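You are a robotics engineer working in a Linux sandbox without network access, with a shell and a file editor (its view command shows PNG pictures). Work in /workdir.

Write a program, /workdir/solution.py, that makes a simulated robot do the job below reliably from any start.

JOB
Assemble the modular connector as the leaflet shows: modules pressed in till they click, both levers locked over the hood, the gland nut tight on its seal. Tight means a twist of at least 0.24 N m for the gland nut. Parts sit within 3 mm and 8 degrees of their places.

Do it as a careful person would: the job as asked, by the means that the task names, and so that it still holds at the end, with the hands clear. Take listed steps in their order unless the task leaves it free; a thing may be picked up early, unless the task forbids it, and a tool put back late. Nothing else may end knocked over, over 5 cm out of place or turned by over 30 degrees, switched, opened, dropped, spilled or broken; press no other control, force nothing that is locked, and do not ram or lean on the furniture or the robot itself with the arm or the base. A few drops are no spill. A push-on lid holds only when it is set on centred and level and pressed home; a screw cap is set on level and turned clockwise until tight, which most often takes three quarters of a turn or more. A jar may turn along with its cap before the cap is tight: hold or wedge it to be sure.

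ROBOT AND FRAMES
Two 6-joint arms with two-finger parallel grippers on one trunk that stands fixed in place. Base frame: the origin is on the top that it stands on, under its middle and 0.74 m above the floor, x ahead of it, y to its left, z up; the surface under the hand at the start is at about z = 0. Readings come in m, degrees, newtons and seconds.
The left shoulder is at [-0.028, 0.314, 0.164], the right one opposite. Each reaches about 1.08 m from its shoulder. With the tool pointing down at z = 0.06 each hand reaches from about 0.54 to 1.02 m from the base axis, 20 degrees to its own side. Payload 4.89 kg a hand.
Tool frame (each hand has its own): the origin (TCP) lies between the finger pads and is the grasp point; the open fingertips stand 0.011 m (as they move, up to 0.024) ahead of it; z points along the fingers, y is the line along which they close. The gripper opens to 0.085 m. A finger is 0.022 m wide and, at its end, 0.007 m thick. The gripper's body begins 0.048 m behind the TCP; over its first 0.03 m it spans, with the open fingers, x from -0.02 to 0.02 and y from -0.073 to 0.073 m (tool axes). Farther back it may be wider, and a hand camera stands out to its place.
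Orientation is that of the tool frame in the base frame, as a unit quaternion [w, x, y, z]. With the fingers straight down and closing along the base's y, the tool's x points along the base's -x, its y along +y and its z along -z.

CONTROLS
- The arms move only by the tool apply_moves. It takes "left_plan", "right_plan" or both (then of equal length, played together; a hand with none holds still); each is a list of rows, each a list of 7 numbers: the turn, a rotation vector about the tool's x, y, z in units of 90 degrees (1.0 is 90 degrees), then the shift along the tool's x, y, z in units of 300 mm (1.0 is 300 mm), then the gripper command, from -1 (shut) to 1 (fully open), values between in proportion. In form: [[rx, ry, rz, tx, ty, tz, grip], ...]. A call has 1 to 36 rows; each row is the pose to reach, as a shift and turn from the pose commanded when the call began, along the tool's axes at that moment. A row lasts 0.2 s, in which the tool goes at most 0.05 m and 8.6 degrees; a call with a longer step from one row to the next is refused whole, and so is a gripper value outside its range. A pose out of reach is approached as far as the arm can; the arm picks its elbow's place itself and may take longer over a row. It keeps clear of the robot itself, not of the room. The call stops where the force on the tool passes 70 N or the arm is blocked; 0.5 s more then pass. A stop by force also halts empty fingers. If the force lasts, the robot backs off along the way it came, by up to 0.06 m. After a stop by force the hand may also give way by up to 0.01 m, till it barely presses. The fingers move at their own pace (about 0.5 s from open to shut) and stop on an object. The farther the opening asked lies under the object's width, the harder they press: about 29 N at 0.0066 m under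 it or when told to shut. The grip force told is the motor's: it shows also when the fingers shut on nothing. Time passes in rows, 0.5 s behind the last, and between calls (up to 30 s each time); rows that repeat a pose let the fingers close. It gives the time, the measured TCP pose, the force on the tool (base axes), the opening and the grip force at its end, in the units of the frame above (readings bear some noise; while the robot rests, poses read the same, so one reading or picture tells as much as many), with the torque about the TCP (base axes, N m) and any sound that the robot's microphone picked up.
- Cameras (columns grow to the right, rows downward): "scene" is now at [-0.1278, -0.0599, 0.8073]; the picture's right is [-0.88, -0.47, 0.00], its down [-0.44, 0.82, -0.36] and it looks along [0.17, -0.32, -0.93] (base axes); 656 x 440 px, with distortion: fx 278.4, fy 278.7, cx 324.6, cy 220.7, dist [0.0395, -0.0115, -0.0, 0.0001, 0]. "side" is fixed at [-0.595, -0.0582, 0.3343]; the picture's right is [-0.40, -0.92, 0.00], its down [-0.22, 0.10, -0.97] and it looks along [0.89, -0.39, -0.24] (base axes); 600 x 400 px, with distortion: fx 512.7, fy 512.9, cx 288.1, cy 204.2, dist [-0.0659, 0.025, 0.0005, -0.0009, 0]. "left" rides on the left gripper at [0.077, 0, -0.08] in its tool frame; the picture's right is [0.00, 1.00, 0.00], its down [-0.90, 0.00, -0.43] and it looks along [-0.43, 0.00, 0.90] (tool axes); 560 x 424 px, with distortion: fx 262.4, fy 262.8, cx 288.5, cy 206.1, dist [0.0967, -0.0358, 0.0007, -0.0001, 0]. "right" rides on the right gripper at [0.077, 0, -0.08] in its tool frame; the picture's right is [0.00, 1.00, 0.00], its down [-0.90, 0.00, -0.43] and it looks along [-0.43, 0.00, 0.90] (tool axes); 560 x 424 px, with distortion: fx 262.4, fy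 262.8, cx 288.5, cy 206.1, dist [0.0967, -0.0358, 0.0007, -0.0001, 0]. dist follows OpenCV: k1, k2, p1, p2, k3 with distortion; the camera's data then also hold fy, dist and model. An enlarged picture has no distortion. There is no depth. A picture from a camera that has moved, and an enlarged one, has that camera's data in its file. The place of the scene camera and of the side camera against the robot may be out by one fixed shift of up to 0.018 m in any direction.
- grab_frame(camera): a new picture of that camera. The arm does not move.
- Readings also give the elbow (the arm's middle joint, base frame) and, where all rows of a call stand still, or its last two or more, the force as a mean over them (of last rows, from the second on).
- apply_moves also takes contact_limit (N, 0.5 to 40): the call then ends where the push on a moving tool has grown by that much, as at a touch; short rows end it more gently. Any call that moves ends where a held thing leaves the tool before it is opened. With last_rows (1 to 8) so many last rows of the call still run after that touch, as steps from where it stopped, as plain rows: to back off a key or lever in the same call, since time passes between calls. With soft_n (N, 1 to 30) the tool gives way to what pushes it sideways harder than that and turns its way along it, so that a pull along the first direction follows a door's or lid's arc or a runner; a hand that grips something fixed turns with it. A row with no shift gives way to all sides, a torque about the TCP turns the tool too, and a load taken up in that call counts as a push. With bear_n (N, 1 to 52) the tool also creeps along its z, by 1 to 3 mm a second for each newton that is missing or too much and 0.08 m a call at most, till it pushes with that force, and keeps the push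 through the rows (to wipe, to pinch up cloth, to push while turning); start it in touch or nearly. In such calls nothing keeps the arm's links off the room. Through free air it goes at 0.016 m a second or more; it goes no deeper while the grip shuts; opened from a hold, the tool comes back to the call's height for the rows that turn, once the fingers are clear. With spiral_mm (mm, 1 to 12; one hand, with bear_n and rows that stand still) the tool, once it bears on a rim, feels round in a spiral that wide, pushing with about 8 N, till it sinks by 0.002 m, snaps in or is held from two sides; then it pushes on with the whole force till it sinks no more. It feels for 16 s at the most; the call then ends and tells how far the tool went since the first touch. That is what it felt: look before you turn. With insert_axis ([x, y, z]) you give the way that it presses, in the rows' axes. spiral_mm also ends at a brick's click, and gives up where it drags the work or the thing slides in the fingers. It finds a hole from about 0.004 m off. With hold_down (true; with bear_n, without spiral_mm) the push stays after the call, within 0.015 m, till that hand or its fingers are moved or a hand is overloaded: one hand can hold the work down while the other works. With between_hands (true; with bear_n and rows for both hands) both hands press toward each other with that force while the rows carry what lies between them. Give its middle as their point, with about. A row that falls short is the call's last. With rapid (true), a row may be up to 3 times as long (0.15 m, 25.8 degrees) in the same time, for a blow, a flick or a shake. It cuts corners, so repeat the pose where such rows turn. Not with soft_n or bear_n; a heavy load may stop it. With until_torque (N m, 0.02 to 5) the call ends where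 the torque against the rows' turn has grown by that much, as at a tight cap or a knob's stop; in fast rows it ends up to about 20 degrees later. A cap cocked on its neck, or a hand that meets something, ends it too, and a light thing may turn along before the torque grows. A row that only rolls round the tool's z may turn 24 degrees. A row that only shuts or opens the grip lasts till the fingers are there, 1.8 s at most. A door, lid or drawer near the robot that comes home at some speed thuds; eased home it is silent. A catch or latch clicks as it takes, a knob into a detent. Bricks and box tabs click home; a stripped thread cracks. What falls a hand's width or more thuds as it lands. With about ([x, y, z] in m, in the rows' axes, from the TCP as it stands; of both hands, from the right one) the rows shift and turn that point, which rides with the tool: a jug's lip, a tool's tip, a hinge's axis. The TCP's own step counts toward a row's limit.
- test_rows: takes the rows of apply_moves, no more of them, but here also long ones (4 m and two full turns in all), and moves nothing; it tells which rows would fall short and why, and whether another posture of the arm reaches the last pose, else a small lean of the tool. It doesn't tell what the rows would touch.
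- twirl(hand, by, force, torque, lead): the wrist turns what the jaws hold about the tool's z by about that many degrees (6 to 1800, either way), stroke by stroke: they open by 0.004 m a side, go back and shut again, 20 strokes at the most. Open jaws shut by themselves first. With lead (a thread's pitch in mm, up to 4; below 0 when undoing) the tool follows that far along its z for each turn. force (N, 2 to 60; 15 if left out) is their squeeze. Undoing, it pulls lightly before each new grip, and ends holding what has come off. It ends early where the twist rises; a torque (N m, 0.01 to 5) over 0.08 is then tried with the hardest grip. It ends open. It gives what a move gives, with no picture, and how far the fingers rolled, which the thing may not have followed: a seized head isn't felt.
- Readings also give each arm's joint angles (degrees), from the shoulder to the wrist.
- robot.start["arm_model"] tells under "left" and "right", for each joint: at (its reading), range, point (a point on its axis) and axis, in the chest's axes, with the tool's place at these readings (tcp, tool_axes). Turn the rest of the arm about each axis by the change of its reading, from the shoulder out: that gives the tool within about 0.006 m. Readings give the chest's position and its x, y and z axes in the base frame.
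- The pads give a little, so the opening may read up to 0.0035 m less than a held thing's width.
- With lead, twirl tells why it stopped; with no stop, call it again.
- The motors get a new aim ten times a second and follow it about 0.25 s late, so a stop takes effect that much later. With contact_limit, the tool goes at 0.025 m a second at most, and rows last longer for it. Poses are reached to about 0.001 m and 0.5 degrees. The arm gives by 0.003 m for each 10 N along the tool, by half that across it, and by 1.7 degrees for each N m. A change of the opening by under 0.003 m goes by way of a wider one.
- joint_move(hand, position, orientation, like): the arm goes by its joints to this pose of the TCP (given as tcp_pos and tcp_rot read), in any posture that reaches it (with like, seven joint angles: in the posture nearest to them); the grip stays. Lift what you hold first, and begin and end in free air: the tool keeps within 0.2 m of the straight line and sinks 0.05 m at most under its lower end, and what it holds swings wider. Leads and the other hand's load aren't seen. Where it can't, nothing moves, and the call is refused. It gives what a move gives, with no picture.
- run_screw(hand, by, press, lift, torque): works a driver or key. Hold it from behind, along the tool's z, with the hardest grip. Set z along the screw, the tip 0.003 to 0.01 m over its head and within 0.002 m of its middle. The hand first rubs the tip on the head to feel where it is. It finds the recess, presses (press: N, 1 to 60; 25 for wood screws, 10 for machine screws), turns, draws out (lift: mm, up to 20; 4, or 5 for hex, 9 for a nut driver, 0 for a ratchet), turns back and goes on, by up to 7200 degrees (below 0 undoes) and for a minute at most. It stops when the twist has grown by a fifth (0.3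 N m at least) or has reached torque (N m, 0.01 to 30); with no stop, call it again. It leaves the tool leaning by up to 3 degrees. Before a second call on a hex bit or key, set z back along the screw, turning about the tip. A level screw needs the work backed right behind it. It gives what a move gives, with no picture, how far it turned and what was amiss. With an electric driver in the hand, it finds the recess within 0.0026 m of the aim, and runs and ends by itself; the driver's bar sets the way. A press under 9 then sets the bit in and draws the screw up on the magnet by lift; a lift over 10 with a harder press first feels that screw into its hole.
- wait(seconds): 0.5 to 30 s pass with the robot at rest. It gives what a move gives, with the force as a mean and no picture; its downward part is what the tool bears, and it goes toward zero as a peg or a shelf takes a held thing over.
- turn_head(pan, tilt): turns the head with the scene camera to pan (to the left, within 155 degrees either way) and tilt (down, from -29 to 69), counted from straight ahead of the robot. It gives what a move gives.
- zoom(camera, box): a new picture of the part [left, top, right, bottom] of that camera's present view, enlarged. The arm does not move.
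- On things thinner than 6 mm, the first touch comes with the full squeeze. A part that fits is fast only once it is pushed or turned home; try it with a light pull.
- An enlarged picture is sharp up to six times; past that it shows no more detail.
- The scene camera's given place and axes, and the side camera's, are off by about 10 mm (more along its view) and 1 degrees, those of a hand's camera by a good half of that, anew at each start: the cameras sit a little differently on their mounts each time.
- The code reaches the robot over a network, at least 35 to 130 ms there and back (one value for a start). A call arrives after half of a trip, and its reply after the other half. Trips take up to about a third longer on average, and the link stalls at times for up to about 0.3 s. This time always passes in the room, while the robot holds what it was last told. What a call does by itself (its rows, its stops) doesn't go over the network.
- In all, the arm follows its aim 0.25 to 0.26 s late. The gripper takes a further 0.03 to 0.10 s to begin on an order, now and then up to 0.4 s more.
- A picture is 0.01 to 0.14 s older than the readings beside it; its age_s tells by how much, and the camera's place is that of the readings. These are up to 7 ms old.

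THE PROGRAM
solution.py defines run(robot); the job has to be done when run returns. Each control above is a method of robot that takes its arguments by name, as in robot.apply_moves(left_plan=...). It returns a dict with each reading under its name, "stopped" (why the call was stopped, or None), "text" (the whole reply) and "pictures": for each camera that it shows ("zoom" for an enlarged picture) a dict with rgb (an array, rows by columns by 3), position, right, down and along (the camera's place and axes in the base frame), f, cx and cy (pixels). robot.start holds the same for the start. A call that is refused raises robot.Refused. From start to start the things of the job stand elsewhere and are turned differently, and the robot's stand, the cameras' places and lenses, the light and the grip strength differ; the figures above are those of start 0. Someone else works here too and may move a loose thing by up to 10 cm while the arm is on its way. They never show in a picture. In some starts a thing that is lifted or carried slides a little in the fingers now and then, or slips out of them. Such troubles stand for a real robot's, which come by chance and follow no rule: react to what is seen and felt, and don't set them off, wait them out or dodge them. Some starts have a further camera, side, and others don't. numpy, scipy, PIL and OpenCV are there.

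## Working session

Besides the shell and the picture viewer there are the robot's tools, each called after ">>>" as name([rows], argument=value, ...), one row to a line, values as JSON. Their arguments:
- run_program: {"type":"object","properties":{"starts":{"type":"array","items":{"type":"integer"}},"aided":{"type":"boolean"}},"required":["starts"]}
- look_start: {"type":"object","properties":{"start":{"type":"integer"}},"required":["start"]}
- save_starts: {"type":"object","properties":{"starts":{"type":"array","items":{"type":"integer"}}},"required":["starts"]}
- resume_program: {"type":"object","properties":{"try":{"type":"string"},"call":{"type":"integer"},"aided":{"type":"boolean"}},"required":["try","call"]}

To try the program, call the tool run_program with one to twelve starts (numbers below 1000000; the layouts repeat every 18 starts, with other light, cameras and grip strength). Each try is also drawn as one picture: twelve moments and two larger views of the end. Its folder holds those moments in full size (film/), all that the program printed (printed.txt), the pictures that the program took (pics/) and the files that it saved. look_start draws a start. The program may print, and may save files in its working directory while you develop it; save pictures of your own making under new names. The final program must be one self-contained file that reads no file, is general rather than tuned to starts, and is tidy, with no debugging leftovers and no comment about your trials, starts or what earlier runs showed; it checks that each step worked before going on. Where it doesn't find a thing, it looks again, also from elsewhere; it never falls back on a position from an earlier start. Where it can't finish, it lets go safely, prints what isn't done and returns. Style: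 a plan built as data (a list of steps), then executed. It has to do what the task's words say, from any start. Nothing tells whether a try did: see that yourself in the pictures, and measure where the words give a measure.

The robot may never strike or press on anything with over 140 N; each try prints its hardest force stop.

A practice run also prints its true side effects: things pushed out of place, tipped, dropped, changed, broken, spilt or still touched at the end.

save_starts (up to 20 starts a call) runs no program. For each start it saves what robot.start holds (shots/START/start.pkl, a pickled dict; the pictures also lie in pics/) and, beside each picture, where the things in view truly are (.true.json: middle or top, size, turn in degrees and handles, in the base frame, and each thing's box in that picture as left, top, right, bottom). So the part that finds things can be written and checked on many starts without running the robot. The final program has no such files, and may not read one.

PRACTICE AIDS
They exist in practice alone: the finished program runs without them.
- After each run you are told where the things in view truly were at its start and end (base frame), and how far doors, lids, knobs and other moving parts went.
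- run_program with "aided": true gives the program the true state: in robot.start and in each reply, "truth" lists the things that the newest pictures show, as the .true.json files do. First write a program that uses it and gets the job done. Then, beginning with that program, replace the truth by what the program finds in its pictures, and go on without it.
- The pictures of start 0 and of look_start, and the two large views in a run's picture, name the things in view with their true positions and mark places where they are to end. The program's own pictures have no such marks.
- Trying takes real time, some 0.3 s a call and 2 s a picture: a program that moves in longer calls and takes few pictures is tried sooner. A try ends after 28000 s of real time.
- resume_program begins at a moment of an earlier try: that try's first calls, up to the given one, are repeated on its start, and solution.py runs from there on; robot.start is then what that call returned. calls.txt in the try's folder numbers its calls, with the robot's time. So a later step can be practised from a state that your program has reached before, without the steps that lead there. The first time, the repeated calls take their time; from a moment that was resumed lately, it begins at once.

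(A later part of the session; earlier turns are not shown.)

```bash
cd /workdir && cat src/50_* src/55_*
```

```text
# ---------------------------------------------------------------- looking for things

POLE = solid(ring(19, 100), ring(19, 700) - 0.122 * X)     # the mast as far up as the head's camera sees it


def robot_outlines(cell):
    """The robot as convex sets of points."""
    outlines = [body.corners for body in MAST[:2] + [POLE]]
    for arm in cell.arms:
        outlines.append(np.vstack([ring(77, 0), ring(62, 230)]) + arm.chain.base * [1, 1, 0])
        for centres, radii in arm.chain.links(arm.stance):
            outlines += [centre + 1.2 * radius * BEVELS for centre, radius in zip(centres, radii)]
        for side in arm.pose @ HALF_TURNS @ shift(0, arm.width / 2, fingertip(arm.width)):
            outlines += [carry(side, slab(-11, 11, 0, 7.5, 0, -37.5)),
                         carry(side, np.vstack([slab(-11, 11, 7, 14, -20), slab(-19, 19, 2, 31, -42, -65)]))]
    return outlines


def mask_for(cell, view, thing):
    """Keep the robot and the other things out of what the view is asked about this thing."""
    margin = 0.0012 if view.camera.calibrated and view.camera is not cell.camera else 0.003
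    others = [(other, body.corners) for other in cell.things.values() if other is not thing and other.pose is not None
              for body in other.solids()]
    view.cover[:], view.taken[:] = 9, 0
    view.paint(view.cover, view.robot_outlines + [points for _, points in others if np.ptp(points[:, 2]) > 0.012], margin)
    view.paint(view.cover, [carry(arm.pose @ inv(arm.hold), arm.load.shape.corners)
                            for arm in cell.arms if arm.load not in (None, thing)], margin)
    view.paint(view.taken, [points for other, points in others if other.colour == thing.colour], margin, 1)
    return view


def hand_view(cell, arm, middle, radius):
    """A picture from the hand's camera, enlarged to hold a ball of that radius."""
    point = carry(inv(arm.pose @ HAND_MOUNT @ nudge(arm.camera.error)), middle[None])[0]
    zoom = np.clip(arm.camera.size[1] / 2 / (arm.camera.f * radius / point[2]), 1, 5)
    picture = cell.robot.zoom(camera=arm.name, box=arm.camera.box(point, zoom))["pictures"]["zoom"]
    return View(arm.camera, picture, arm.pose @ HAND_MOUNT, robot_outlines(cell))


def scene_view(cell):
    """The whole bench from the head's camera, pieced together from enlarged pictures."""
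    cell.call("turn_head", pan=0, tilt=69)
    camera, zoom = cell.camera, 2.6
    low, high = camera.centre - camera.f * np.array([0.92, 0.52]), camera.centre + camera.f * np.array([0.92, 0.7])
    low, high = np.maximum(low, 0), np.minimum(high, camera.size)
    tile = camera.size * ((high - low) / camera.size).max() * 0.52
    f, centre, size = camera.f * zoom, (camera.centre - low - 5) * zoom, ((high - low - 10) * zoom).astype(int)
    total, weight = 0, 1e-6
    for corner in itertools.product(*zip(low, high - tile)):
        picture = cell.robot.zoom(camera="scene", box=np.r_[corner, corner + tile].round(1).tolist())["pictures"]["zoom"]
        scale = f / picture["f"]
        warp = np.c_[scale * np.eye(2), centre - 0.5 - scale * np.array([picture["cx"] - 0.5, picture["cy"] - 0.5])]
        fade = np.outer(*(np.bartlett(n + 2)[1:-1] for n in picture["rgb"].shape[:2]))
        total = total + cv2.warpAffine(picture["rgb"] * fade[..., None], warp, tuple(size))
        weight = weight + cv2.warpAffine(fade, warp, tuple(size))[..., None]
    pose = shift(*picture["position"]) @ turn(rotvec(np.c_[picture["right"], picture["down"], picture["along"]]))
    return View(camera, dict(rgb=total / weight, f=f, cx=centre[0], cy=centre[1]), pose, robot_outlines(cell))


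def viewpoints(cell, arm, middle, radius, ignore=(), earlier=(), slant=25, side=0 * X, off_centre=0.0):
    """Tool poses with a clear sight of a place, the best first: unlike the earlier views, or from a given side."""
    nearest = 0.17 + 0.6 * radius
    yaws, leans, backs = (grid.ravel() for grid in np.meshgrid(np.arange(0, 360, 20), [3, 25, 45], [0, 0.07, 0.18]))
    eyes = shift(*middle) @ turn(Z, yaws) @ turn(X, 180 - leans) @ shift(off_centre, 0, -nearest - backs)
    tools = eyes @ inv(HAND_MOUNT)
    stances = arm.chain.stance(tools)
    usable = arm.room(stances, OPEN, travelling=True) > LEEWAY
    eyes, tools, stances = eyes[usable], tools[usable], stances[usable]
    if not len(tools):
        return tools
    shares = np.linspace(0.1, 0.9, 12)
    cone = middle + shares[:, None] * (eyes[:, None, :3, 3] - middle), min(radius, 0.03) * (1 - shares)
    sight = np.min([clearance(cell.solids(ignore) + MAST, *cone), spacing(*cone, *joined(arm.chain.links(stances)[:4])),
                    spacing(*cone, *joined(arm.other.chain.links(arm.other.stance)))], 0)
    costs = arm.effort(tools) + abs(leans[usable] - slant) / 20 + 3 * backs[usable] + 150 * (0.003 - sight).clip(0)
    costs += 6 * eyes[:, :3, 2] @ side
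    for view in earlier:
        costs += 1.5 * ramp(gap(view.pose, eyes)[1], 100, 0) + ramp(eyes[:, :3, 2] @ view.pose[:3, 2], 0.8, 1)
    return tools[np.argsort(costs)]


def look_at(cell, arm, middle, radius, **wishes):
    """Take a picture of a place; None if the arm can't get there."""
    arm.other.park()
    for tool in viewpoints(cell, arm, middle, radius, **wishes)[:6]:
        if arm.can_travel(tool):
            arm.opening = OPEN
            arm.travel(tool)
            return hand_view(cell, arm, middle, radius)
    return None


# ---------------------------------------------------------------- finding things

MEASURED, SIGHTED, GUESSED = 0.001, 0.004, 0.012     # degrees of doubt about a pose


def calibrate_scene_camera(cell, view):
    """Find how the head's camera really sits from the round feet of the mast and the arms."""
    bases = [shift(*arm.chain.base[:2]) for arm in cell.arms]
    feet = Thing("feet", Shape(
        solids=[solid(ring(48, 0, 78))] + [solid(ring(75.7, 0, 1, sides=36)).at(base) for base in bases],
        clutter=[MAST[1], POLE] + [solid(ring(66, 20, 200)).at(base) for base in bases]), "grey")
    guesses = [fit([view], feet, pose, NEAR_TABLE, 0.02) for pose in shift(*places_around(0 * X, 0.045, 0.02).T)]
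    first_pose = max(guesses, key=lambda pose: edge_score(view, feet, pose))
    fit([view], feet, shift(), np.zeros(6), first_poses=[first_pose])
    view.camera.calibrated = edge_score(view, feet, shift()) > 0.6
    view.camera.error *= view.camera.calibrated


def calibrate_hand_camera(cell, arm):
    """Find how a hand's camera really sits, and with it the housing's pose, from several sides."""
    housing, tried, views, first_poses = cell.housing, [], [], []
    for off_centre, slant in ((0, 25), (0.08, 25), (-0.08, 25), (0, 3), (0, 45), (0.05, 3), (-0.05, 45), (0, 25)):
        view = len(views) < 5 and look_at(cell, arm, housing.centre, 0.13, ignore=[housing], earlier=tried,
                                          slant=slant, off_centre=off_centre)
        if view:
            tried.append(mask_for(cell, view, housing))
            score, pose = likeliest([view], housing, poses_near(housing, 0.03), NEAR_TABLE, count=2)
            if score > 0.65:
                views.append(view)
                first_poses.append(pose)
    if len(views) >= 3:
        pose = fit(views, housing, housing.pose, ON_TABLE, 0.003, first_poses=first_poses)
        arm.camera.calibrated = min(edge_score(view, housing, pose) for view in views) > 0.5
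    if not arm.camera.calibrated:
        arm.camera.error = np.zeros(6)
        raise Setback(f"the {arm.name} camera's views of the housing do not agree")
    cell.note(housing, pose, MEASURED)


def find_table(view):
    """The part of the table top that the view shows."""
    places = places_around(0 * X, 1.0, 0.005)
    bare, in_sight = view.share(carry(inv(view.pose), places[:, None] + ring(8, 0, sides=6)), "table")
    outline = places[bare * in_sight > 0.95]
    outline = outline[ConvexHull(outline[:, :2]).vertices]
    return solid(outline - Z, outline + Z)


def table_places(cell, step, margin=0.0):
    places = places_around(0 * X, 1.0, step)
    return places[cell.table.distance(places) < -margin]


def sight_things(cell, view):
    """Search a view for the things that are missing; the clearest finds are taken first."""
    for least in (0.72, 0.55):
        for thing in cell.missing:
            places = table_places(cell, thing.shape.step)
            score, pose = likeliest([mask_for(cell, view, thing)], thing, resting_poses(view, thing, places))
            if score > (least if thing.colour == "grey" and thing.shape.grips else 0.45):
                cell.note(thing, pose, SIGHTED if score > 0.72 and view.camera.calibrated else GUESSED)


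def look_elsewhere(cell, unseen):
    """Send a hand's camera to the likeliest of the unseen places. Returns its view and the places left."""
    while len(unseen):
        near = norm(unseen[:, None] - unseen) < 0.08
        worth = np.sqrt(near.sum(1)) * np.exp(-norm(unseen - cell.heart) / 0.15)
        middle, unseen = unseen[worth.argmax()], unseen[norm(unseen - unseen[worth.argmax()]) > 0.06]
        for arm in sorted(cell.arms, key=lambda arm: abs(norm(arm.chain.base - middle) - 0.55)):
            if view := look_at(cell, arm, middle, 0.15):
                return view, unseen
    return None, unseen


def survey(cell, _=None):
    """Find everything afresh: with the head's camera, then with the hands' where that one cannot see."""
    for arm in cell.arms:
        if cell.things["leaflet"].pose is None and arm.pose[2, 3] < 0.33:
            arm.glide(shift(z=0.34 - arm.pose[2, 3]) @ arm.aim)
    for arm in sorted(cell.arms, key=lambda arm: arm.stance[0]):
        arm.park()
    view = scene_view(cell)
    if not cell.camera.calibrated:
        calibrate_scene_camera(cell, view)
    for thing in cell.things.values():
        thing.pose = None
    cell.table = find_table(mask_for(cell, view, cell.housing))
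    unseen = table_places(cell, 0.02) + 0.01 * Z
    for _ in range(14):
        sight_things(cell, view)
        if cell.things["leaflet"].pose is None:
            break
        mask_for(cell, view, cell.housing)
        unseen = unseen[~view.shows(carry(inv(view.pose), unseen[:, None] + ring(20, 0))).all(1)]
        unseen = unseen[clearance(cell.solids() + cell.feet, unseen[:, None]) > 0.005]
        if cell.housing.pose is not None:
            for arm in sorted(cell.arms, key=lambda arm: norm(arm.chain.base - cell.heart)):
                if not arm.camera.calibrated:
                    calibrate_hand_camera(cell, arm)
            for thing in cell.things.values():
                if thing.pose is not None and thing.shape.grips and thing.doubt == GUESSED:
                    inspect(cell, thing)
        if not cell.missing:
            return
        view, unseen = look_elsewhere(cell, unseen)
        if not view:
            break
    raise Setback("not found: " + ", ".join(thing.name for thing in cell.missing))


def measure(cell, views, part):
    """The quality and pose of the best fit of a part near its known place: resting, or else leaning."""
    places = places_around(part.centre, 0.025, part.shape.step)
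    raised = clearance(cell.solids([part]), np.r_[part.centre[:2], 0.004][None]) < 0.01
    poses = resting_poses(views[0], part, places, (0, 0.009, 0.018) if raised else (0,))
    poses = np.concatenate([poses, part.pose[None]])
    score, pose = likeliest(views, part, poses[:-1])
    if len(views) > 1:
        free_score, free_pose = likeliest(views, part, poses, ANYHOW)
        if free_score > score + 0.05:
            return free_score, free_pose
    return score, pose


def contacts_shown(views, part):
    """How well contacts show on a module's top and on its foot; NaN for an end that is not in sight."""
    scores = np.full(2, np.nan)
    for (k, pose), view in itertools.product(enumerate([part.pose, part.pose @ END_FOR_END]), views):
        top = inv(view.pose) @ pose @ shift(z=0.042)
        if unit(inv(top)[:3, 3])[2] > 0.4 and view.shows(carry(top, ring(6, 0))).mean() > 0.6:
            pose = fit([view], part.close_up, pose, ANYHOW / 100, 0.0015)
            scores[k] = np.fmax(scores[k], edge_score(view, part.close_up, pose, marks_only=True))
    return scores


def inspect(cell, part):
    """Measure a part's pose from close by; its pose becomes None if it is not there."""
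    takers = [take.arm for take in direct_takes(cell, part, part.pose)[:1]]
    arms = sorted(cell.arms, key=lambda arm: (arm not in takers, arm is not cell.working_arm))
    views, score, ends_known = [], 0, part.shape is not MODULE
    for sign in (1, -1, 1, -1):
        lying = abs(part.pose[2, 2]) < 0.7
        side = sign * part.pose[:3, 2] * lying
        view = next(filter(None, (look_at(cell, arm, part.centre, part.shape.radius + 0.03, ignore=[part],
                                          earlier=views, slant=45 if lying else 25, side=side) for arm in arms)), None)
        if view is None:
            break
        views.append(mask_for(cell, view, part))
        score, pose = measure(cell, views, part)
        if score < 0.35:
            break
        part.pose = pose @ END_FOR_END if part.shape is MODULE and pose[:3, 2] @ part.pose[:3, 2] < -0.5 else pose
        if score > (0.62 if len(views) > 1 else 0.8) and (len(views) > 1 or tilt_of(pose) < 1):
            if ends_known := part.shape is not MODULE or not np.isnan(contacts_shown(views, part)).all():
                break
    if score < 0.55 or not ends_known:
        part.pose = None
    elif part.shape is MODULE and np.nan_to_num(contacts_shown(views, part), nan=0.45).argmax():
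        part.pose = part.pose @ END_FOR_END
    part.doubt = MEASURED


def glance(cell, arm, middle):
    """A last look before the hand goes down. What is no longer in its place goes missing."""
    view = hand_view(cell, arm, middle, 0.12)
    for thing in cell.things.values():
        if thing.pose is not None and thing.fitted is None:
            core = carry(inv(view.pose) @ thing.pose, thing.shape.core)
            bare, in_sight = mask_for(cell, view, thing).share(core, "table")
            if bare > 0.5 and in_sight > 0.4:
                if not (arm.load and thing.shape.grips):
                    raise Setback(f"the {thing.name} is no longer in its place")
                thing.pose = None
    return view


def confirm(cell, view, thing):
    """Bring the pose of the thing under the hand up to date."""
    pose = fit([mask_for(cell, view, thing)], thing.close_up, thing.pose, ON_TABLE / 10, 0.004)
    before, after = edge_score(view, thing, thing.pose), edge_score(view, thing, pose)
    if max(before, after) < 0.45:
        raise Setback(f"the {thing.name} is not where it should be")
    if after > before - 0.05:
        cell.note(thing, pose, MEASURED)


def check_load(cell, arm):
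    """Measure how the held part sits between the fingers; False if it is not near where it should be."""
    part, expected = arm.load.close_up, arm.pose @ inv(arm.hold)
    view = hand_view(cell, arm, carry(expected, part.shape.centre[None])[0], part.shape.radius + 0.015)
    pads = arm.pose @ shift(z=fingertip(arm.width) - 0.006)
    fits = []
    for lean, x, drop in itertools.product((0, -4, 4, -15, 15), (0, -0.004, 0.004), (0, 0.004, 0.008)):
        guess = shift(z=-drop) @ pads @ shift(x) @ turn(Y, lean) @ inv(pads) @ expected
        pose = fit([view], part, guess, IN_FINGERS * [1, 1, 1, 1, bool(lean), 1], 0.002, pads)
        fits.append((edge_score(view, part, pose) - 5 * gap(pose, expected)[0] - 0.08 * bool(lean), pose))
        if fits[-1][0] > 0.85:
            break
    score, pose = max(fits, key=lambda found: found[0])
    if score > 0.45:
        arm.hold = inv(pose) @ arm.pose
    return score > 0.45
```

```bash
cd /workdir && cat src/60_* src/70_* src/90_*
```

```text
# ---------------------------------------------------------------- taking and moving parts

@dataclass
class Take:
    """One way to pick up a part."""
    cost: float
    arm: Arm
    grip: Grip
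    twin: np.ndarray
    hold: np.ndarray
    opening: float
    room: float
    goal: np.ndarray = None     # where the part goes: its seat, or its pose on the table

    def tool(self, part_pose):
        return part_pose @ self.twin @ self.hold


def crowding(room):
    return np.clip(1 - room / 0.025, 0, 1)


def takes(arm, part, pose, grip, holds):
    """The ways in which the arm can get these holds of a part at that pose."""
    twins = part.shape.twins
    tools = (pose @ twins)[:, None] @ holds
    tilts = 180 - tilt_of(tools)
    pairs = np.argwhere((tilts < 66) & (abs(tools[..., 2, 1]) < abs(tools[..., 2, 1]).min() + 0.15))
    tools, tilts = tools[tuple(pairs.T)], tilts[tuple(pairs.T)]
    found = []
    for margin, cost in ((0.024, 0), (0.011, 0.6)) if len(pairs) else ():
        room = arm.room_for(tools, grip.width + margin, [part])
        costs = cost + crowding(room) + (tilts / 60) ** 2 + arm.effort(tools)
        found += [Take(costs[k], arm, grip, twins[i], holds[j], grip.width + margin, room[k])
                  for k, (i, j) in enumerate(pairs) if room[k] > 0]
    return found


def direct_takes(cell, part, pose):
    """The ways to bring a part from that pose straight to its seat, the best first."""
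    grip = part.shape.grips[0]
    flips = HALF_TURNS if len(part.seats) == 1 else HALF_TURNS[:1]
    found = []
    for arm, hold in itertools.product(cell.arms, shift(x=part.aside) @ flips @ grip.hold()):
        tools = cell.housing.pose @ part.seats @ hold
        room = arm.room_for(tools, grip.width + 0.016, cell.assembly + [part])
        room[arm.chain.stance(tools)[:, 1] < 0.28] = -1
        if room.max() > 0:
            for take in takes(arm, part, pose, grip, hold[None]):
                take.cost += 2 * crowding(room.max())
                take.goal, take.room = part.seats[room.argmax()], min(take.room, room.max() + 0.012)
                found.append(take)
    return sorted(found, key=lambda take: take.cost)


def leaning_takes(cell, part, pose, most_lean=180):
    """The best way to pick up a part for each arm, grip and lean about the line between the fingers."""
    found = []
    body = LINK_SPHERES[4]
    for (rank, grip), lean in itertools.product(enumerate(part.shape.grips), range(-most_lean, most_lean + 1, 10)):
        holds = grip.hold(lean, grip.depth + np.array([5, 2.5, 0, -2, -4, -7]) * MM)
        pads = slab(-9, 9, 0, 0, 0, -5) + fingertip(grip.width) * Z
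        bite = -clearance(part.shape.solids, carry(holds, np.vstack([pads, pads * Z])))
        holds = holds[(bite > 0.004) & (clearance(part.shape.solids, carry(holds, body[:, :3]), body[:, 3]) > 0.005)]
        for arm in cell.arms if len(holds) else ():
            options = takes(arm, part, pose, grip, holds)
            for take in options:
                take.cost += 0.3 * rank + 100 * gap(take.hold, holds[0])[0]
            found += sorted(options, key=lambda take: take.cost)[:1]
    return found


def free_spots(cell, part):
    """Clear places on the table, the handiest first."""
    spots = table_places(cell, 0.015, margin=0.08) + 0.005 * Z
    feet = [foot.at(shift(), 0.035) for foot in cell.feet]
    room = clearance(cell.solids([part]) + feet, spots[:, None], norm(part.shape.corners[:, :2]).max())
    costs = 0.5 * norm(spots - cell.housing.centre) + norm(spots - 0.25 * X) - 8 * room
    chosen = []
    for k in np.argsort(costs):
        if room[k] > 0.015 and len(chosen) < 12 and all(norm(spots[k] - spot) > 0.05 for spot in chosen):
            chosen.append(spots[k])
    return [shift(x, y) for x, y, _ in chosen]


def moving_take(cell, part, ways):
    """One of the ways to hold a part, with a place where it can then be fitted from, or be stood up from."""
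    options = []
    for take, tumble in itertools.product(ways, (0, 90, -90)):
        rest = part.shape.laid(turn(take.hold[:3, 1], tumble))
        tilt = 180 - tilt_of(rest @ take.hold)
        if tilt < 66:
            options.append((take.cost + (tilt / 60) ** 2 + abs(tumble) / 30, tumble, rest, take))
    spots = free_spots(cell, part)

    def places(take, rest):
        for spot in spots:
            goals = spot @ turn(Z, np.arange(0, 360, 20)) @ rest
            room = take.arm.room_for(goals @ take.hold, take.opening, [part])
            yield from goals[[k for k in np.argsort(crowding(room) + take.arm.effort(goals @ take.hold))[:3]
                              if room[k] > 0.008]]

    def handy(goal, tumble):
        onward = leaning_takes(cell, part, goal, 50) if tumble else direct_takes(cell, part, goal)
        return any(take.room > 0.012 for take in onward)

    for _, tumble, rest, take in sorted(options, key=lambda option: option[0]):
        if take.arm.load or approachable(take.arm, take.tool(part.pose)):
            for take.goal in places(take, rest):
                if handy(take.goal, tumble) and approachable(take.arm, take.goal @ take.hold):
                    return take
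    raise Setback(f"there is no way to move the {part.name}")


def approachable(arm, *tools):
    return all(arm.can_travel(way_in(tool)[0]) for tool in tools)


def choose_take(cell, part):
    """The best way to go on with a part, and whether it leads straight to the seat."""
    for take in direct_takes(cell, part, part.pose)[:12]:
        if approachable(take.arm, take.tool(part.pose), cell.housing.pose @ take.goal @ take.hold):
            return take, True
    return moving_take(cell, part, leaning_takes(cell, part, part.pose)), False


def pick(cell, part, take):
    arm = take.arm
    arm.opening = take.opening
    arm.travel(way_in(take.tool(part.pose))[0])
    confirm(cell, glance(cell, arm, part.centre), part)
    way = way_in(take.tool(part.pose))
    arm.glide(way[1])
    if arm.glide(way[3], way[4], contact_limit=6):
        raise arm.held_up(f"the fingers met something on the way to the {part.name}")
    arm.set_opening(0)
    if not -0.005 < arm.width - take.grip.width < 0.002:
        arm.set_opening(take.opening)
        raise arm.held_up(f"the fingers did not close squarely on the {part.name}")
    arm.load, arm.hold, part.pose = part, take.hold, None
    arm.rise()


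def set_down(cell, part, take):
    arm = take.arm
    arm.travel(way_in(take.goal @ arm.hold)[0])
    view = mask_for(cell, hand_view(cell, arm, take.goal[:3, 3], 0.12), cell.housing)
    if view.share(carry(inv(view.pose), places_around(take.goal[:3, 3], 0.05, 0.005)), "table")[0] < 0.8:
        raise arm.held_up(f"the place for the {part.name} is not clear")
    check_load(cell, arm)
    way = way_in(take.goal @ arm.hold)
    arm.glide(way[3], shift(z=-0.003) @ way[4], contact_limit=3)
    pose = arm.pose @ inv(arm.hold)
    if gap(pose, take.goal)[0] > 0.012:
        raise arm.held_up(f"the {part.name} met something above the table")
    arm.release(take.opening - take.grip.width)
    cell.note(part, part.shape.laid(pose), SIGHTED)
    arm.rise()


def bring_in_reach(cell, part):
    """Move and stand up a part until it can go straight to its seat; returns that way to take it."""
    for _ in range(5):
        if part.pose is not None:
            inspect(cell, part)
        if part.pose is None:
            raise Setback(f"the {part.name} is not where it was")
        take, direct = choose_take(cell, part)
        if direct:
            return take
        pick(cell, part, take)
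        set_down(cell, part, take)
    raise Setback(f"the {part.name} could not be brought within reach")


def fetch(cell, part, base):
    """Bring a part over its seat on the base. Returns the arm that holds it and the seat's pose."""
    take = bring_in_reach(cell, part)
    arm = take.arm
    pick(cell, part, take)
    arm.travel(way_in(cell.housing.pose @ take.goal @ arm.hold)[0])
    confirm(cell, glance(cell, arm, base.centre), base)
    if not check_load(cell, arm):
        raise Setback(f"the {part.name} has slid in the fingers")
    return arm, cell.housing.pose @ take.goal


# ---------------------------------------------------------------- the steps of the job

TIGHT = 0.38     # N m on the nut: the 0.24 that is asked for, and a margin for the sensor's noise


def go_over(cell, tools, opening, landmark):
    """Have a hand above one of these poses, given in the housing's frame. Returns the arm and that pose."""
    arm = cell.working_arm
    distances, angles = gap(arm.pose, cell.housing.pose @ tools)
    if distances.min() < 0.03:
        return arm, cell.housing.pose @ tools[angles.argmin()]
    options = [(crowding(room) + arm.effort(cell.housing.pose @ tool), arm, tool) for arm in cell.arms
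               for room, tool in zip(arm.room_for(cell.housing.pose @ tools, opening, cell.assembly), tools) if room > 0]
    for _, arm, tool in sorted(options, key=lambda option: option[0]):
        if approachable(arm, cell.housing.pose @ tool):
            arm.opening = OPEN
            arm.travel(way_in(cell.housing.pose @ tool)[0])
            confirm(cell, glance(cell, arm, landmark.centre), landmark)
            return arm, cell.housing.pose @ tool
    raise Setback("the connector cannot be reached")


def prepare(cell, name):
    part = cell.things[name]
    if part.pose is None or tilt_of(part.pose) > 30 or not direct_takes(cell, part, part.pose):
        bring_in_reach(cell, part)


def put_in_place(cell, part, base, rim, slack, force):
    """Fetch a part, lower it past the rim that stands so high over its seat, push it down and let go."""
    arm, seat = fetch(cell, part, base)
    tool = seat @ arm.hold
    above = shift(z=rim + 0.002) @ tool
    arm.glide(shift(z=0.012) @ above)
    if not arm.glide(above, contact_limit=5):
        arm.trim(above)
    arm.bear(5, 6 + round(rim / 0.003))
    if (arm.pose - tool)[2, 3] > slack:
        arm.bear(8, 3, spiral_mm=3)
    if (arm.pose - tool)[2, 3] > slack:
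        raise Setback(f"the {part.name} did not go down into its place")
    if force:
        arm.bear(force, 10)
    arm.release()
    part.fitted = inv(cell.housing.pose) @ seat
    cell.note(part, seat, MEASURED)
    return arm


def check_seated(cell, arm, part, base):
    """Rise, and see that the part sits where it belongs on its base."""
    arm.rise()
    view = glance(cell, arm, base.centre)
    confirm(cell, view, base)
    pose = fit([mask_for(cell, view, part)], part, part.pose, ON_TABLE / 10, 0.003)
    if edge_score(view, part, pose) < 0.45 or gap(pose, part.pose)[0] > 0.002:
        part.fitted = None
        raise Setback(f"the {part.name} does not sit in its place")


def fit_module(cell, name):
    """Put a module into its slot and push on its top; its height then tells that it has clicked in."""
    part = cell.things[name]
    if part.fitted is None:
        put_in_place(cell, part, cell.housing, rim=0.023, slack=0.019, force=25)
    pushes = part.fitted @ shift(x=part.aside) @ HALF_TURNS @ Grip(0, 0, 0.042, 0).hold()
    arm, tool = go_over(cell, pushes, 0, cell.housing)
    arm.glide(shift(z=0.025) @ tool)
    arm.set_opening(0)
    arm.glide(shift(z=0.001) @ tool, contact_limit=8)
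    for force in (25, 45):
        arm.bear(force, 8)
        if (proud := (arm.pose - tool)[2, 3]) < 0.001:
            break
    arm.rise()
    if abs(proud) > 0.002:
        part.fitted = None
        raise Setback(f"the {name} has not clicked in")


def fit_hood(cell, name):
    part = cell.things[name]
    if part.fitted is None:
        arm = put_in_place(cell, part, cell.housing, rim=0.026, slack=0.0055, force=0)
        check_seated(cell, arm, part, cell.housing)


def lever_stroke(roll):
    """Tool poses, in the housing's frame, in which shut fingers lift a lever's handle along its arc.

    The track, in mm, is that of the fingertips' inner edge. The tool leans outward so as to wedge
    under the handle, and may roll to one side to keep the arm clear.
    """
    track = [(84, 90), (84, 65), (84, 40), (82, 17), (78, 17), (75.5, 17.5)]
    for angle in np.arange(4, 51, 3):
        overlap, bearing = 9 - 0.1 * angle, np.radians(2.5 + angle)
        track.append((30.9 + 46 * np.cos(bearing) - 0.26 * overlap, 23.2 + 46 * np.sin(bearing) - 0.97 * overlap))
    x, z = np.array(track + [(56, 56), (53, 56)]).T * MM
    lean = np.minimum(7.5 * np.arange(len(x)), 15)
    return shift(x, 0, z + 0.1 * MM * abs(roll)) @ turn(Y, lean) @ turn(X, roll) @ shift(0.011, 0, fingertip(0)) @ DOWN


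def lock_lever(cell, side):
    options = []
    for arm, roll, flip in itertools.product(cell.arms, range(-30, 31, 10), HALF_TURNS):
        stroke = HALF_TURNS[side] @ lever_stroke(roll) @ flip
        room = arm.room_along(cell.housing.pose @ stroke, 0, cell.assembly)
        if room > 0:
            options.append((crowding(room) + abs(roll) / 30 + arm.effort(cell.housing.pose @ stroke[2]), arm, stroke))
    for _, arm, stroke in sorted(options, key=lambda option: option[0]):
        if arm.can_travel(cell.housing.pose @ stroke[0]):
            break
    else:
        raise Setback("a lever cannot be reached")
    arm.opening = OPEN
    arm.travel(cell.housing.pose @ stroke[0])
    confirm(cell, glance(cell, arm, cell.housing.centre), cell.housing)
    stroke = cell.housing.pose @ stroke
    arm.set_opening(0)
    arm.glide(stroke[2])
    if arm.glide(stroke[3], contact_limit=6):
        raise arm.held_up("the fingers met something beside the lever")
    stopped = arm.play(stroke[4:15], contact_limit=20) or arm.play(stroke[15:], contact_limit=7)
    left = gap(arm.pose, stroke[-1])[0]
    arm.glide(stroke[1], stroke[0])
    if not stopped or not 0.002 < left < 0.007:
        raise Setback("the lever did not stop in its locked place")


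def fit_seal(cell, name):
    part, hood = cell.things[name], cell.things["hood"]
    if part.fitted is None:
        arm = put_in_place(cell, part, hood, rim=0.013, slack=0.009, force=0)
        check_seated(cell, arm, part, hood)


def free_turn(cell, arm, tool, sign):
    """How far the open hand can turn one way about its axis."""
    angles = np.arange(0, 340, 10)
    stances = arm.chain.stance(tool @ turn(Z, sign * angles))
    stances[:, 5] = np.unwrap(stances[:, 5], period=360)
    blocked = np.flatnonzero(arm.room(stances, 0.046, cell.assembly) < 0.008)
    return angles[max(blocked[0] - 1, 0)] if len(blocked) else angles[-1]


def fit_nut(cell, name):
    """Set the nut on its thread and turn it, stroke by stroke, until the wrist feels the twist asked for."""
    part, hood = cell.things[name], cell.things["hood"]
    if part.fitted is None:
        put_in_place(cell, part, hood, rim=0.015, slack=0.0055, force=0)
    arm, tool = go_over(cell, part.fitted @ NUT.twins @ NUT.grips[0].hold(depth=0.0095), 0.046, hood)
    back, forth = -free_turn(cell, arm, tool, -1), free_turn(cell, arm, tool, 1)
    angle, turned, twist = 0, 0, 0
    while twist < TIGHT and turned < 2000 and forth - back > 60:
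        begin = angle - (angle - back) // 60 * 60
        arm.set_opening(0.046)
        arm.glide(tool @ turn(Z, angle))
        arm.play(tool @ turn(Z, angle + (begin - angle) * eased((angle - begin) / 8)))
        arm.trim(tool)
        arm.set_opening(0)
        stopped = arm.play(arm.aim @ turn(Z, np.arange(0, forth - begin, 6)), bear_n=5, until_torque=0.25)
        angle = begin + (yaw_of(inv(tool @ turn(Z, begin)) @ arm.aim) + 10) % 360 - 10
        while stopped and twist < TIGHT and angle < forth:
            arm.play(arm.aim @ turn(Z, [2, 4, 4, 4, 4]))
            angle, twist = angle + 4, arm.reading("moment")[2]
        turned += angle - begin
    arm.set_opening(0.046)
    arm.rise()
    if twist < TIGHT:
        raise Setback("the nut did not become tight")


def withdraw(cell, _=None):
    for arm in cell.arms:
        if arm.load is None and arm.opening < arm.width - 0.004:
            arm.release()
        arm.rise()


def empty_hands(cell, _=None):
    for arm in cell.arms:
        if part := arm.load:
            grip = min(part.shape.grips, key=lambda grip: abs(grip.width - arm.width))
            held = Take(0, arm, grip, shift(), arm.hold, grip.width + 0.02, 0)
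            set_down(cell, part, moving_take(cell, part, [held]))


def stand_clear(cell, _=None):
    for arm in cell.arms:
        arm.park()


# ---------------------------------------------------------------- the plan and its execution

class Cell:
    """The robot and what is known about its surroundings."""

    def __init__(self, robot):
        self.robot, self.readings = robot, dict(robot.start)
        self.things = things_of_the_job()
        self.housing = self.things["housing"]
        self.arms = [Arm(self, "left"), Arm(self, "right")]
        self.camera = Camera("scene", self.readings["pictures"]["scene"])
        self.feet = [MAST[0]] + [solid(ring(76, 0, 200)).at(shift(*arm.chain.base[:2])) for arm in self.arms]
        self.table = None

    def call(self, control, **arguments):
        reply = getattr(self.robot, control)(**arguments)
        self.readings.update(reply)
        return reply

    def note(self, thing, pose, doubt):
        """Record a thing's pose; the pieces of the connector move as one."""
        thing.pose, thing.doubt = pose, doubt
        if thing in self.assembly:
            self.housing.pose = pose if thing is self.housing else pose @ inv(thing.fitted)
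            for part in self.assembly[1:]:
                part.pose = self.housing.pose @ part.fitted

    @property
    def missing(self):
        return [thing for thing in self.things.values()
                if thing.pose is None and thing.fitted is None and all(arm.load is not thing for arm in self.arms)]

    @property
    def heart(self):
        """The middle of the place where the work lies."""
        return np.mean([thing.centre for thing in self.things.values() if thing.pose is not None], 0)

    @property
    def assembly(self):
        return [self.housing] + [thing for thing in self.things.values() if thing.fitted is not None]

    @property
    def working_arm(self):
        return min(self.arms, key=lambda arm: gap(arm.pose, self.housing.pose)[0])

    def solids(self, ignore=()):
        return [body for thing in self.things.values() if thing.pose is not None and thing not in ignore
                for body in thing.solids()]


MODULES = ["grey module", "orange module", "green module", "blue module"]

# Each step: what it achieves, the action that achieves it, and the action's argument.
PLAN = [
    ("all things found", survey, None),
    *[(f"{name} upright and within reach", prepare, name) for name in MODULES + ["hood", "seal", "nut"]],
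    *[(f"{name} clicked into its slot", fit_module, name) for name in MODULES],
    ("hood on the housing", fit_hood, "hood"),
    ("first lever locked", lock_lever, 0),
    ("second lever locked", lock_lever, 1),
    ("seal in the gland", fit_seal, "seal"),
    ("gland nut tight", fit_nut, "nut"),
    ("hands clear", stand_clear, None),
]
RECOVERY = [withdraw, empty_hands, survey]
SAFE_STOP = [withdraw, empty_hands, stand_clear]
ATTEMPTS = 6


def carry_out(cell, step):
    """Do one step, with a fresh look at everything after each setback. Returns whether it was achieved."""
    outcome, action, argument = step
    for attempt in range(ATTEMPTS):
        try:
            for remedy in RECOVERY if attempt else ():
                remedy(cell)
            if not (attempt and action in RECOVERY):
                action(cell, argument)
            print("done:", outcome)
            return True
        except (Setback, cell.robot.Refused) as trouble:
            print("setback:", trouble)
    return False


def run(robot):
    cell = Cell(robot)
    left = list(itertools.dropwhile(lambda step: carry_out(cell, step), PLAN))
    for action in SAFE_STOP if left else ():
        try:
            action(cell)
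        except (Setback, robot.Refused) as trouble:
            print("setback:", trouble)
    for outcome, _, _ in left:
        print("NOT DONE:", outcome)
```

```bash
cd /workdir && cat dev/dev.py dev/full.py build.sh tmp/lg.sh tmp/ed.py tmp/vis.py
```

```text
import sys, pickle, time, traceback
sys.stdout = open('log.txt', 'w', buffering=1)
np.set_printoptions(suppress=True, precision=3, linewidth=170)
NAMES = {'connector housing':'housing','connector hood':'hood','gland seal':'seal','gland nut':'nut','grey power module':'grey module','orange signal module':'orange module','green data module':'green module','blue air module':'blue module','leaflet':'leaflet','module board':'board'}
class Spy:
    def __init__(s, r):
        s.r, s.start, s.Refused, s.truth, s.n, s.t0, s.last = r, r.start, r.Refused, {}, 0, time.time(), dict(r.start); s.note(r.start)
    def note(s, rep):
        for t in rep.get('truth') or []: s.truth[NAMES.get(t['name'], t['name'])] = t
    def __getattr__(s, k):
        def f(**a):
            if time.time() - s.t0 > 1800: raise RuntimeError('dev cap on time')
            rep = getattr(s.r, k)(**a); s.n += 1; s.note(rep); s.last.update(rep)
            o = {k: v for k, v in a.items() if 'plan' not in k}
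            if k == 'test_rows' and 'short' in rep['text']: print('   #', s.n, 'TEST', rep['text'][:200])
            if k == 'apply_moves' and (o or rep['stopped'] or rep.get('heard')):
                h = 'left' if 'left_plan' in a else 'right'
                print('   #', s.n, h[0], o, rep[h+'_tcp_pos'], 'F', rep[h+'_contact_force'], 'M', rep[h+'_moment'], 'w', rep[h+'_grip_width'], rep[h+'_finger_force'], (rep['stopped'] or '')[:45], rep.get('heard') or '')
            return rep
        return f
def true_pose(t):
    if t['tilt'] > 45: return shift(*t['centre']) @ turn(Z, t['yaw']) @ turn(Y, 90) @ shift(z=-0.021)
    return shift(*t['centre'][:2], t['foot_top_z'][0]) @ turn(Z, t['yaw'])
def dump(cell, v, tag):
    n = '%03d_%s' % (cell.robot.n, tag.replace(' module', '')); v.tag = n
    cv2.imwrite(n + '.png', np.rint(v.rgb[:, :, ::-1]).astype(np.uint8))
    pickle.dump(dict(cam=v.camera.name, nominal=v.nominal_pose, f=v.f, cx=v.centre[0]+.5, cy=v.centre[1]+.5, truth=dict(cell.robot.truth), error=v.camera.error, hue=v.camera.table_hue,
        things={n: (t.pose, t.doubt, t.fitted) for n, t in cell.things.items()}, loads=[(a.load and a.load.name, a.hold) for a in cell.arms],
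        read={k: x for k, x in cell.readings.items() if k not in ('pictures', 'text', 'truth')}), open(n + '.pkl', 'wb'))

ATTEMPTS = 5
def f1(a): return '[' + ' '.join('%.1f' % x for x in np.ravel(a)) + ']'
def terr(cell, t, pose=None):
    k = cell.robot.truth.get(t.name); pose = t.pose if pose is None else pose
    if pose is None: return 'NONE true %s' % (k and (k['centre'], k['tilt']),)
    c = carry(pose, t.shape.centre[None])[0]
    if k is None: return 'at %s tilt %.0f yaw %.0f' % (f1(c * 1e3), tilt_of(pose), yaw_of(pose))
    return 'err %s z %.0f tilt %.1f/%s yaw %.1f/%.0f' % (f1((c - k['centre']) * 1e3), c[2] * 1e3, tilt_of(pose), k['tilt'], yaw_of(pose), k['yaw'])
_hv, _sv, _in, _cf, _cl, _su, _pk, _sd, _run, _pp, _cs = hand_view, scene_view, inspect, confirm, check_load, survey, pick, set_down, run, put_in_place, check_seated
def hand_view(cell, *a):
    v = _hv(cell, *a); f = sys._getframe(1)
    if f.f_code.co_name in ('look_at', 'glance'): f = f.f_back
    if f.f_code.co_name == '<genexpr>': f = f.f_back
    t = f.f_locals.get('part') or f.f_locals.get('thing') or f.f_locals.get('housing')
    dump(cell, v, f.f_code.co_name[:7].strip('_') + '_' + (t.name if t else '')); return v
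def scene_view(cell):
    v = _sv(cell); dump(cell, v, 'scene')
    if cell.housing.pose is not None:
        for t in cell.missing:
            if k := cell.robot.truth.get(t.name): print('  LOST', t.name, 'in housing frame', f1(carry(inv(cell.housing.pose), np.array([k['centre']])) * 1e3), 'tilt', k['tilt'])
    return v
def inspect(cell, part):
    _in(cell, part); print('  inspect', cell.robot.n, part.name, terr(cell, part))
def confirm(cell, view, t):
    old = t.pose; _cf(cell, view, t); print('  confirm', cell.robot.n, t.name, f1((t.pose - old)[:2, 3] * 1e3), '%.2f' % edge_score(view, t, t.pose), terr(cell, t))
def check_load(cell, arm):
    old = arm.hold; r = _cl(cell, arm); d = inv(arm.hold) @ old
    print('  load', cell.robot.n, arm.load.name, r, f1((inv(arm.hold) - inv(old))[:3, 3] * 1e3), 'lean %.1f' % rotvec(d)[1], terr(cell, arm.load, arm.pose @ inv(arm.hold))); return r
def pick(cell, part, take):
    print('  pick', cell.robot.n, part.name, take.arm.name, 'tilt', round(180 - tilt_of(take.tool(part.pose))), 'room', round(take.room, 3), 'w', take.grip.width, 'open', round(take.opening, 3)); _pk(cell, part, take)
_le = look_elsewhere
def look_elsewhere(cell, unseen):
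    cell.looks = getattr(cell, 'looks', 0) + 1
    if cell.looks > 9: raise RuntimeError('dev cap on looks: ' + str([t.name for t in cell.missing]))
    return _le(cell, unseen)
def tracer(frame, event, arg):
    if event == 'return' and (names := WATCH.get(frame.f_code.co_name)):
        try: print('  =', frame.f_code.co_name, f1(eval(names, globals(), dict(frame.f_locals))))
        except Exception: pass
WATCH = {'fit_module': 'proud*1e3', 'lock_lever': 'left*1e3, arm.stance[3:5].max()', 'fit_nut': 'back, forth, turned, twist*100', 'check_seated': 'gap(pose, part.pose)[0]*1e3, edge_score(view, part, pose)*100', 'put_in_place': '(arm.pose - tool)[:3, 3]*1e3'}
def run(robot):
    spy = Spy(robot); M = sys.monitoring; M.use_tool_id(3, 'w')
    M.register_callback(3, M.events.PY_RETURN, lambda code, off, val: tracer(sys._getframe(1), 'return', val))
    for f in (fit_module, lock_lever, fit_nut, _cs, _pp): M.set_local_events(3, f.__code__, M.events.PY_RETURN)
    try: _run(spy)
    except Exception: traceback.print_exc(file=sys.stdout)
    print('real', round(time.time() - spy.t0), 'cpu', round(time.process_time()))
    sys.__stdout__.write([l for l in open('log.txt') if l.startswith(('done', 'real'))][-2:][0])
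    sys.__stdout__.write(''.join(l for l in open('log.txt') if l.startswith(('setback', 'real', 'Trace', 'Runtime')))[:500])
cd /workdir; cat src/*.py dev/dev.py dev/${1:-full}.py > solution.py; python3 -m py_compile solution.py
sed -e "s/np.float64//g; s/array//g; s/[()']//g; s/contact_limit/cl/; s/stopped in row//; s/ module//; s/, /,/g; s/  */ /g" runs/$1/log.txt | cut -c1-${2:-150}
import os; os.chdir('/workdir')
import glob
def _p(p): return glob.glob('src/%s*'%p)[0] if p[0].isdigit() else p
def sub(p, *pairs):
    p=_p(p); s=open(p).read()
    for a,b in pairs:
        assert s.count(a)==1,(p,a,s.count(a)); s=s.replace(a,b)
    open(p,'w').write(s)
def cut(p,a,b,new):
    p=_p(p); s=open(p).read(); i=s.index(a); j=s.index(b,i) if b else len(s); open(p,'w').write(s[:i]+new+s[j:])
import lib,time
from lib import *
import glob
np.set_printoptions(suppress=True,precision=2,linewidth=170)
class R0:
    def __init__(s): s.start=START0
def tpose(t):
    if t['tilt'] > 45: return shift(*t['centre']) @ turn(Z, t['yaw']) @ turn(Y, 90) @ shift(z=-0.021)
    return shift(*t['centre'][:2], t['foot_top_z'][0]) @ turn(Z, t['yaw'])
def newcell(): return Cell(R0())
def load(cell,f,state=False):
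    d=pickle.load(open(f[:-4]+'.pkl','rb')); cell.readings.update(d['read'])
    cam={'scene':cell.camera,'left':cell.arms[0].camera,'right':cell.arms[1].camera}[d['cam']]
    if state:
        cam.error=d['error']; cam.table_hue=d['hue']
        for n,x in d['things'].items(): t=cell.things[n]; t.pose,t.doubt,t.fitted=x
        for a,(n,h) in zip(cell.arms,d['loads']): a.load,a.hold=(cell.things[n] if n else None),h
    N=d['nominal']
    if d['cam']!='scene':
        a=cell.arms[d['cam']=='right']; mode=os.environ.get('MODE','read')
        if mode=='read': N=a.pose@HAND_MOUNT
        if mode=='mix':
            T=N@inv(HAND_MOUNT); T[:3,3]=a.pose[:3,3]; N=T@HAND_MOUNT
    v=View(cam,dict(rgb=cv2.imread(f[:-4]+'.png')[:,:,::-1],f=d['f'],cx=d['cx'],cy=d['cy']),N,robot_outlines(cell))
    v.truth=d['truth']; v.tag=f.split('/')[-2][4:]+'/'+os.path.basename(f)[:-4]; v.d=d
    return v
def canvas(v,s=1):
    im=cv2.resize(np.ascontiguousarray(v.rgb[:,:,::-1]).astype(np.uint8),None,fx=s,fy=s,interpolation=cv2.INTER_CUBIC)
    cv2.putText(im,v.tag,(4,16),0,0.55,(0,255,255),1); return im
def draw(im,v,thing,pose,s=1,col=None,reach=0.001):
    m=match_edges(v,thing,pose,reach)
    if m is None: return im
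    for p,w,e in zip(v.project(carry(inv(v.pose)@pose,m.points)),m.weights,m.misses):
        cv2.circle(im,tuple((((p+.5)*s-.5)*16).astype(int)),16,col or ((0,255,0) if w>0.1 and abs(e)<1.2 else (0,0,255)),-1,cv2.LINE_AA,4)
    return im
def err(thing,pose,t):
    P=tpose(t); c=carry(pose,thing.shape.centre[None])[0]
    return np.r_[(c[:2]-t['centre'][:2])*1e3, min(gap(P@tw,pose)[1] for tw in thing.shape.twins)]
def files(run,pat=''): return sorted(glob.glob(f'/workdir/runs/{run}/[0-9]*{pat}*.png'))
def calibrated(r):
    c=newcell(); h=c.housing
    vs=[load(c,f) for f in files(r,'housing')]; h.pose=tpose(vs[0].truth['housing'])
    for arm in c.arms:
        W=[mask_for(c,v,h) for v in vs if v.camera is arm.camera]
        firsts=[likeliest([v],h,poses_near(h,0.03),np.array([30,30,30,2,2,30]),2)[1] for v in W]
        h.pose=fit(W,h,h.pose,np.array([30,30,0,0,0,0.01]),0.003,first_poses=firsts)
    c.hv=vs
    return c
def recal(r):
    f=f'/workdir/tmp/cal_{r}.pkl'
    if not os.path.exists(f):
        c=newcell(); h=c.housing; vs=[load(c,x) for x in files(r,'calibra')]; P=tpose(vs[0].truth['housing']); out={}
        for arm in c.arms:
            h.pose=P; W=[mask_for(c,v,h) for v in vs if v.camera is arm.camera]
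            firsts=[likeliest([v],h,poses_near(h,0.03),NEAR_TABLE,2)[1] for v in W]
            out['P']=fit(W,h,P,np.array([30,30,0,0,0,0.02]),0.003,first_poses=firsts); out[arm.name]=arm.camera.error
        pickle.dump(out,open(f,'wb'))
    return pickle.load(open(f,'rb'))
def state(f):
    c=newcell(); v=load(c,f,True); r=f.split('/')[-2]
    if r.startswith('016') and v.camera.name!='scene': v.camera.error=recal(r)[v.camera.name]
    v.camera.calibrated=True
    return c,v
```

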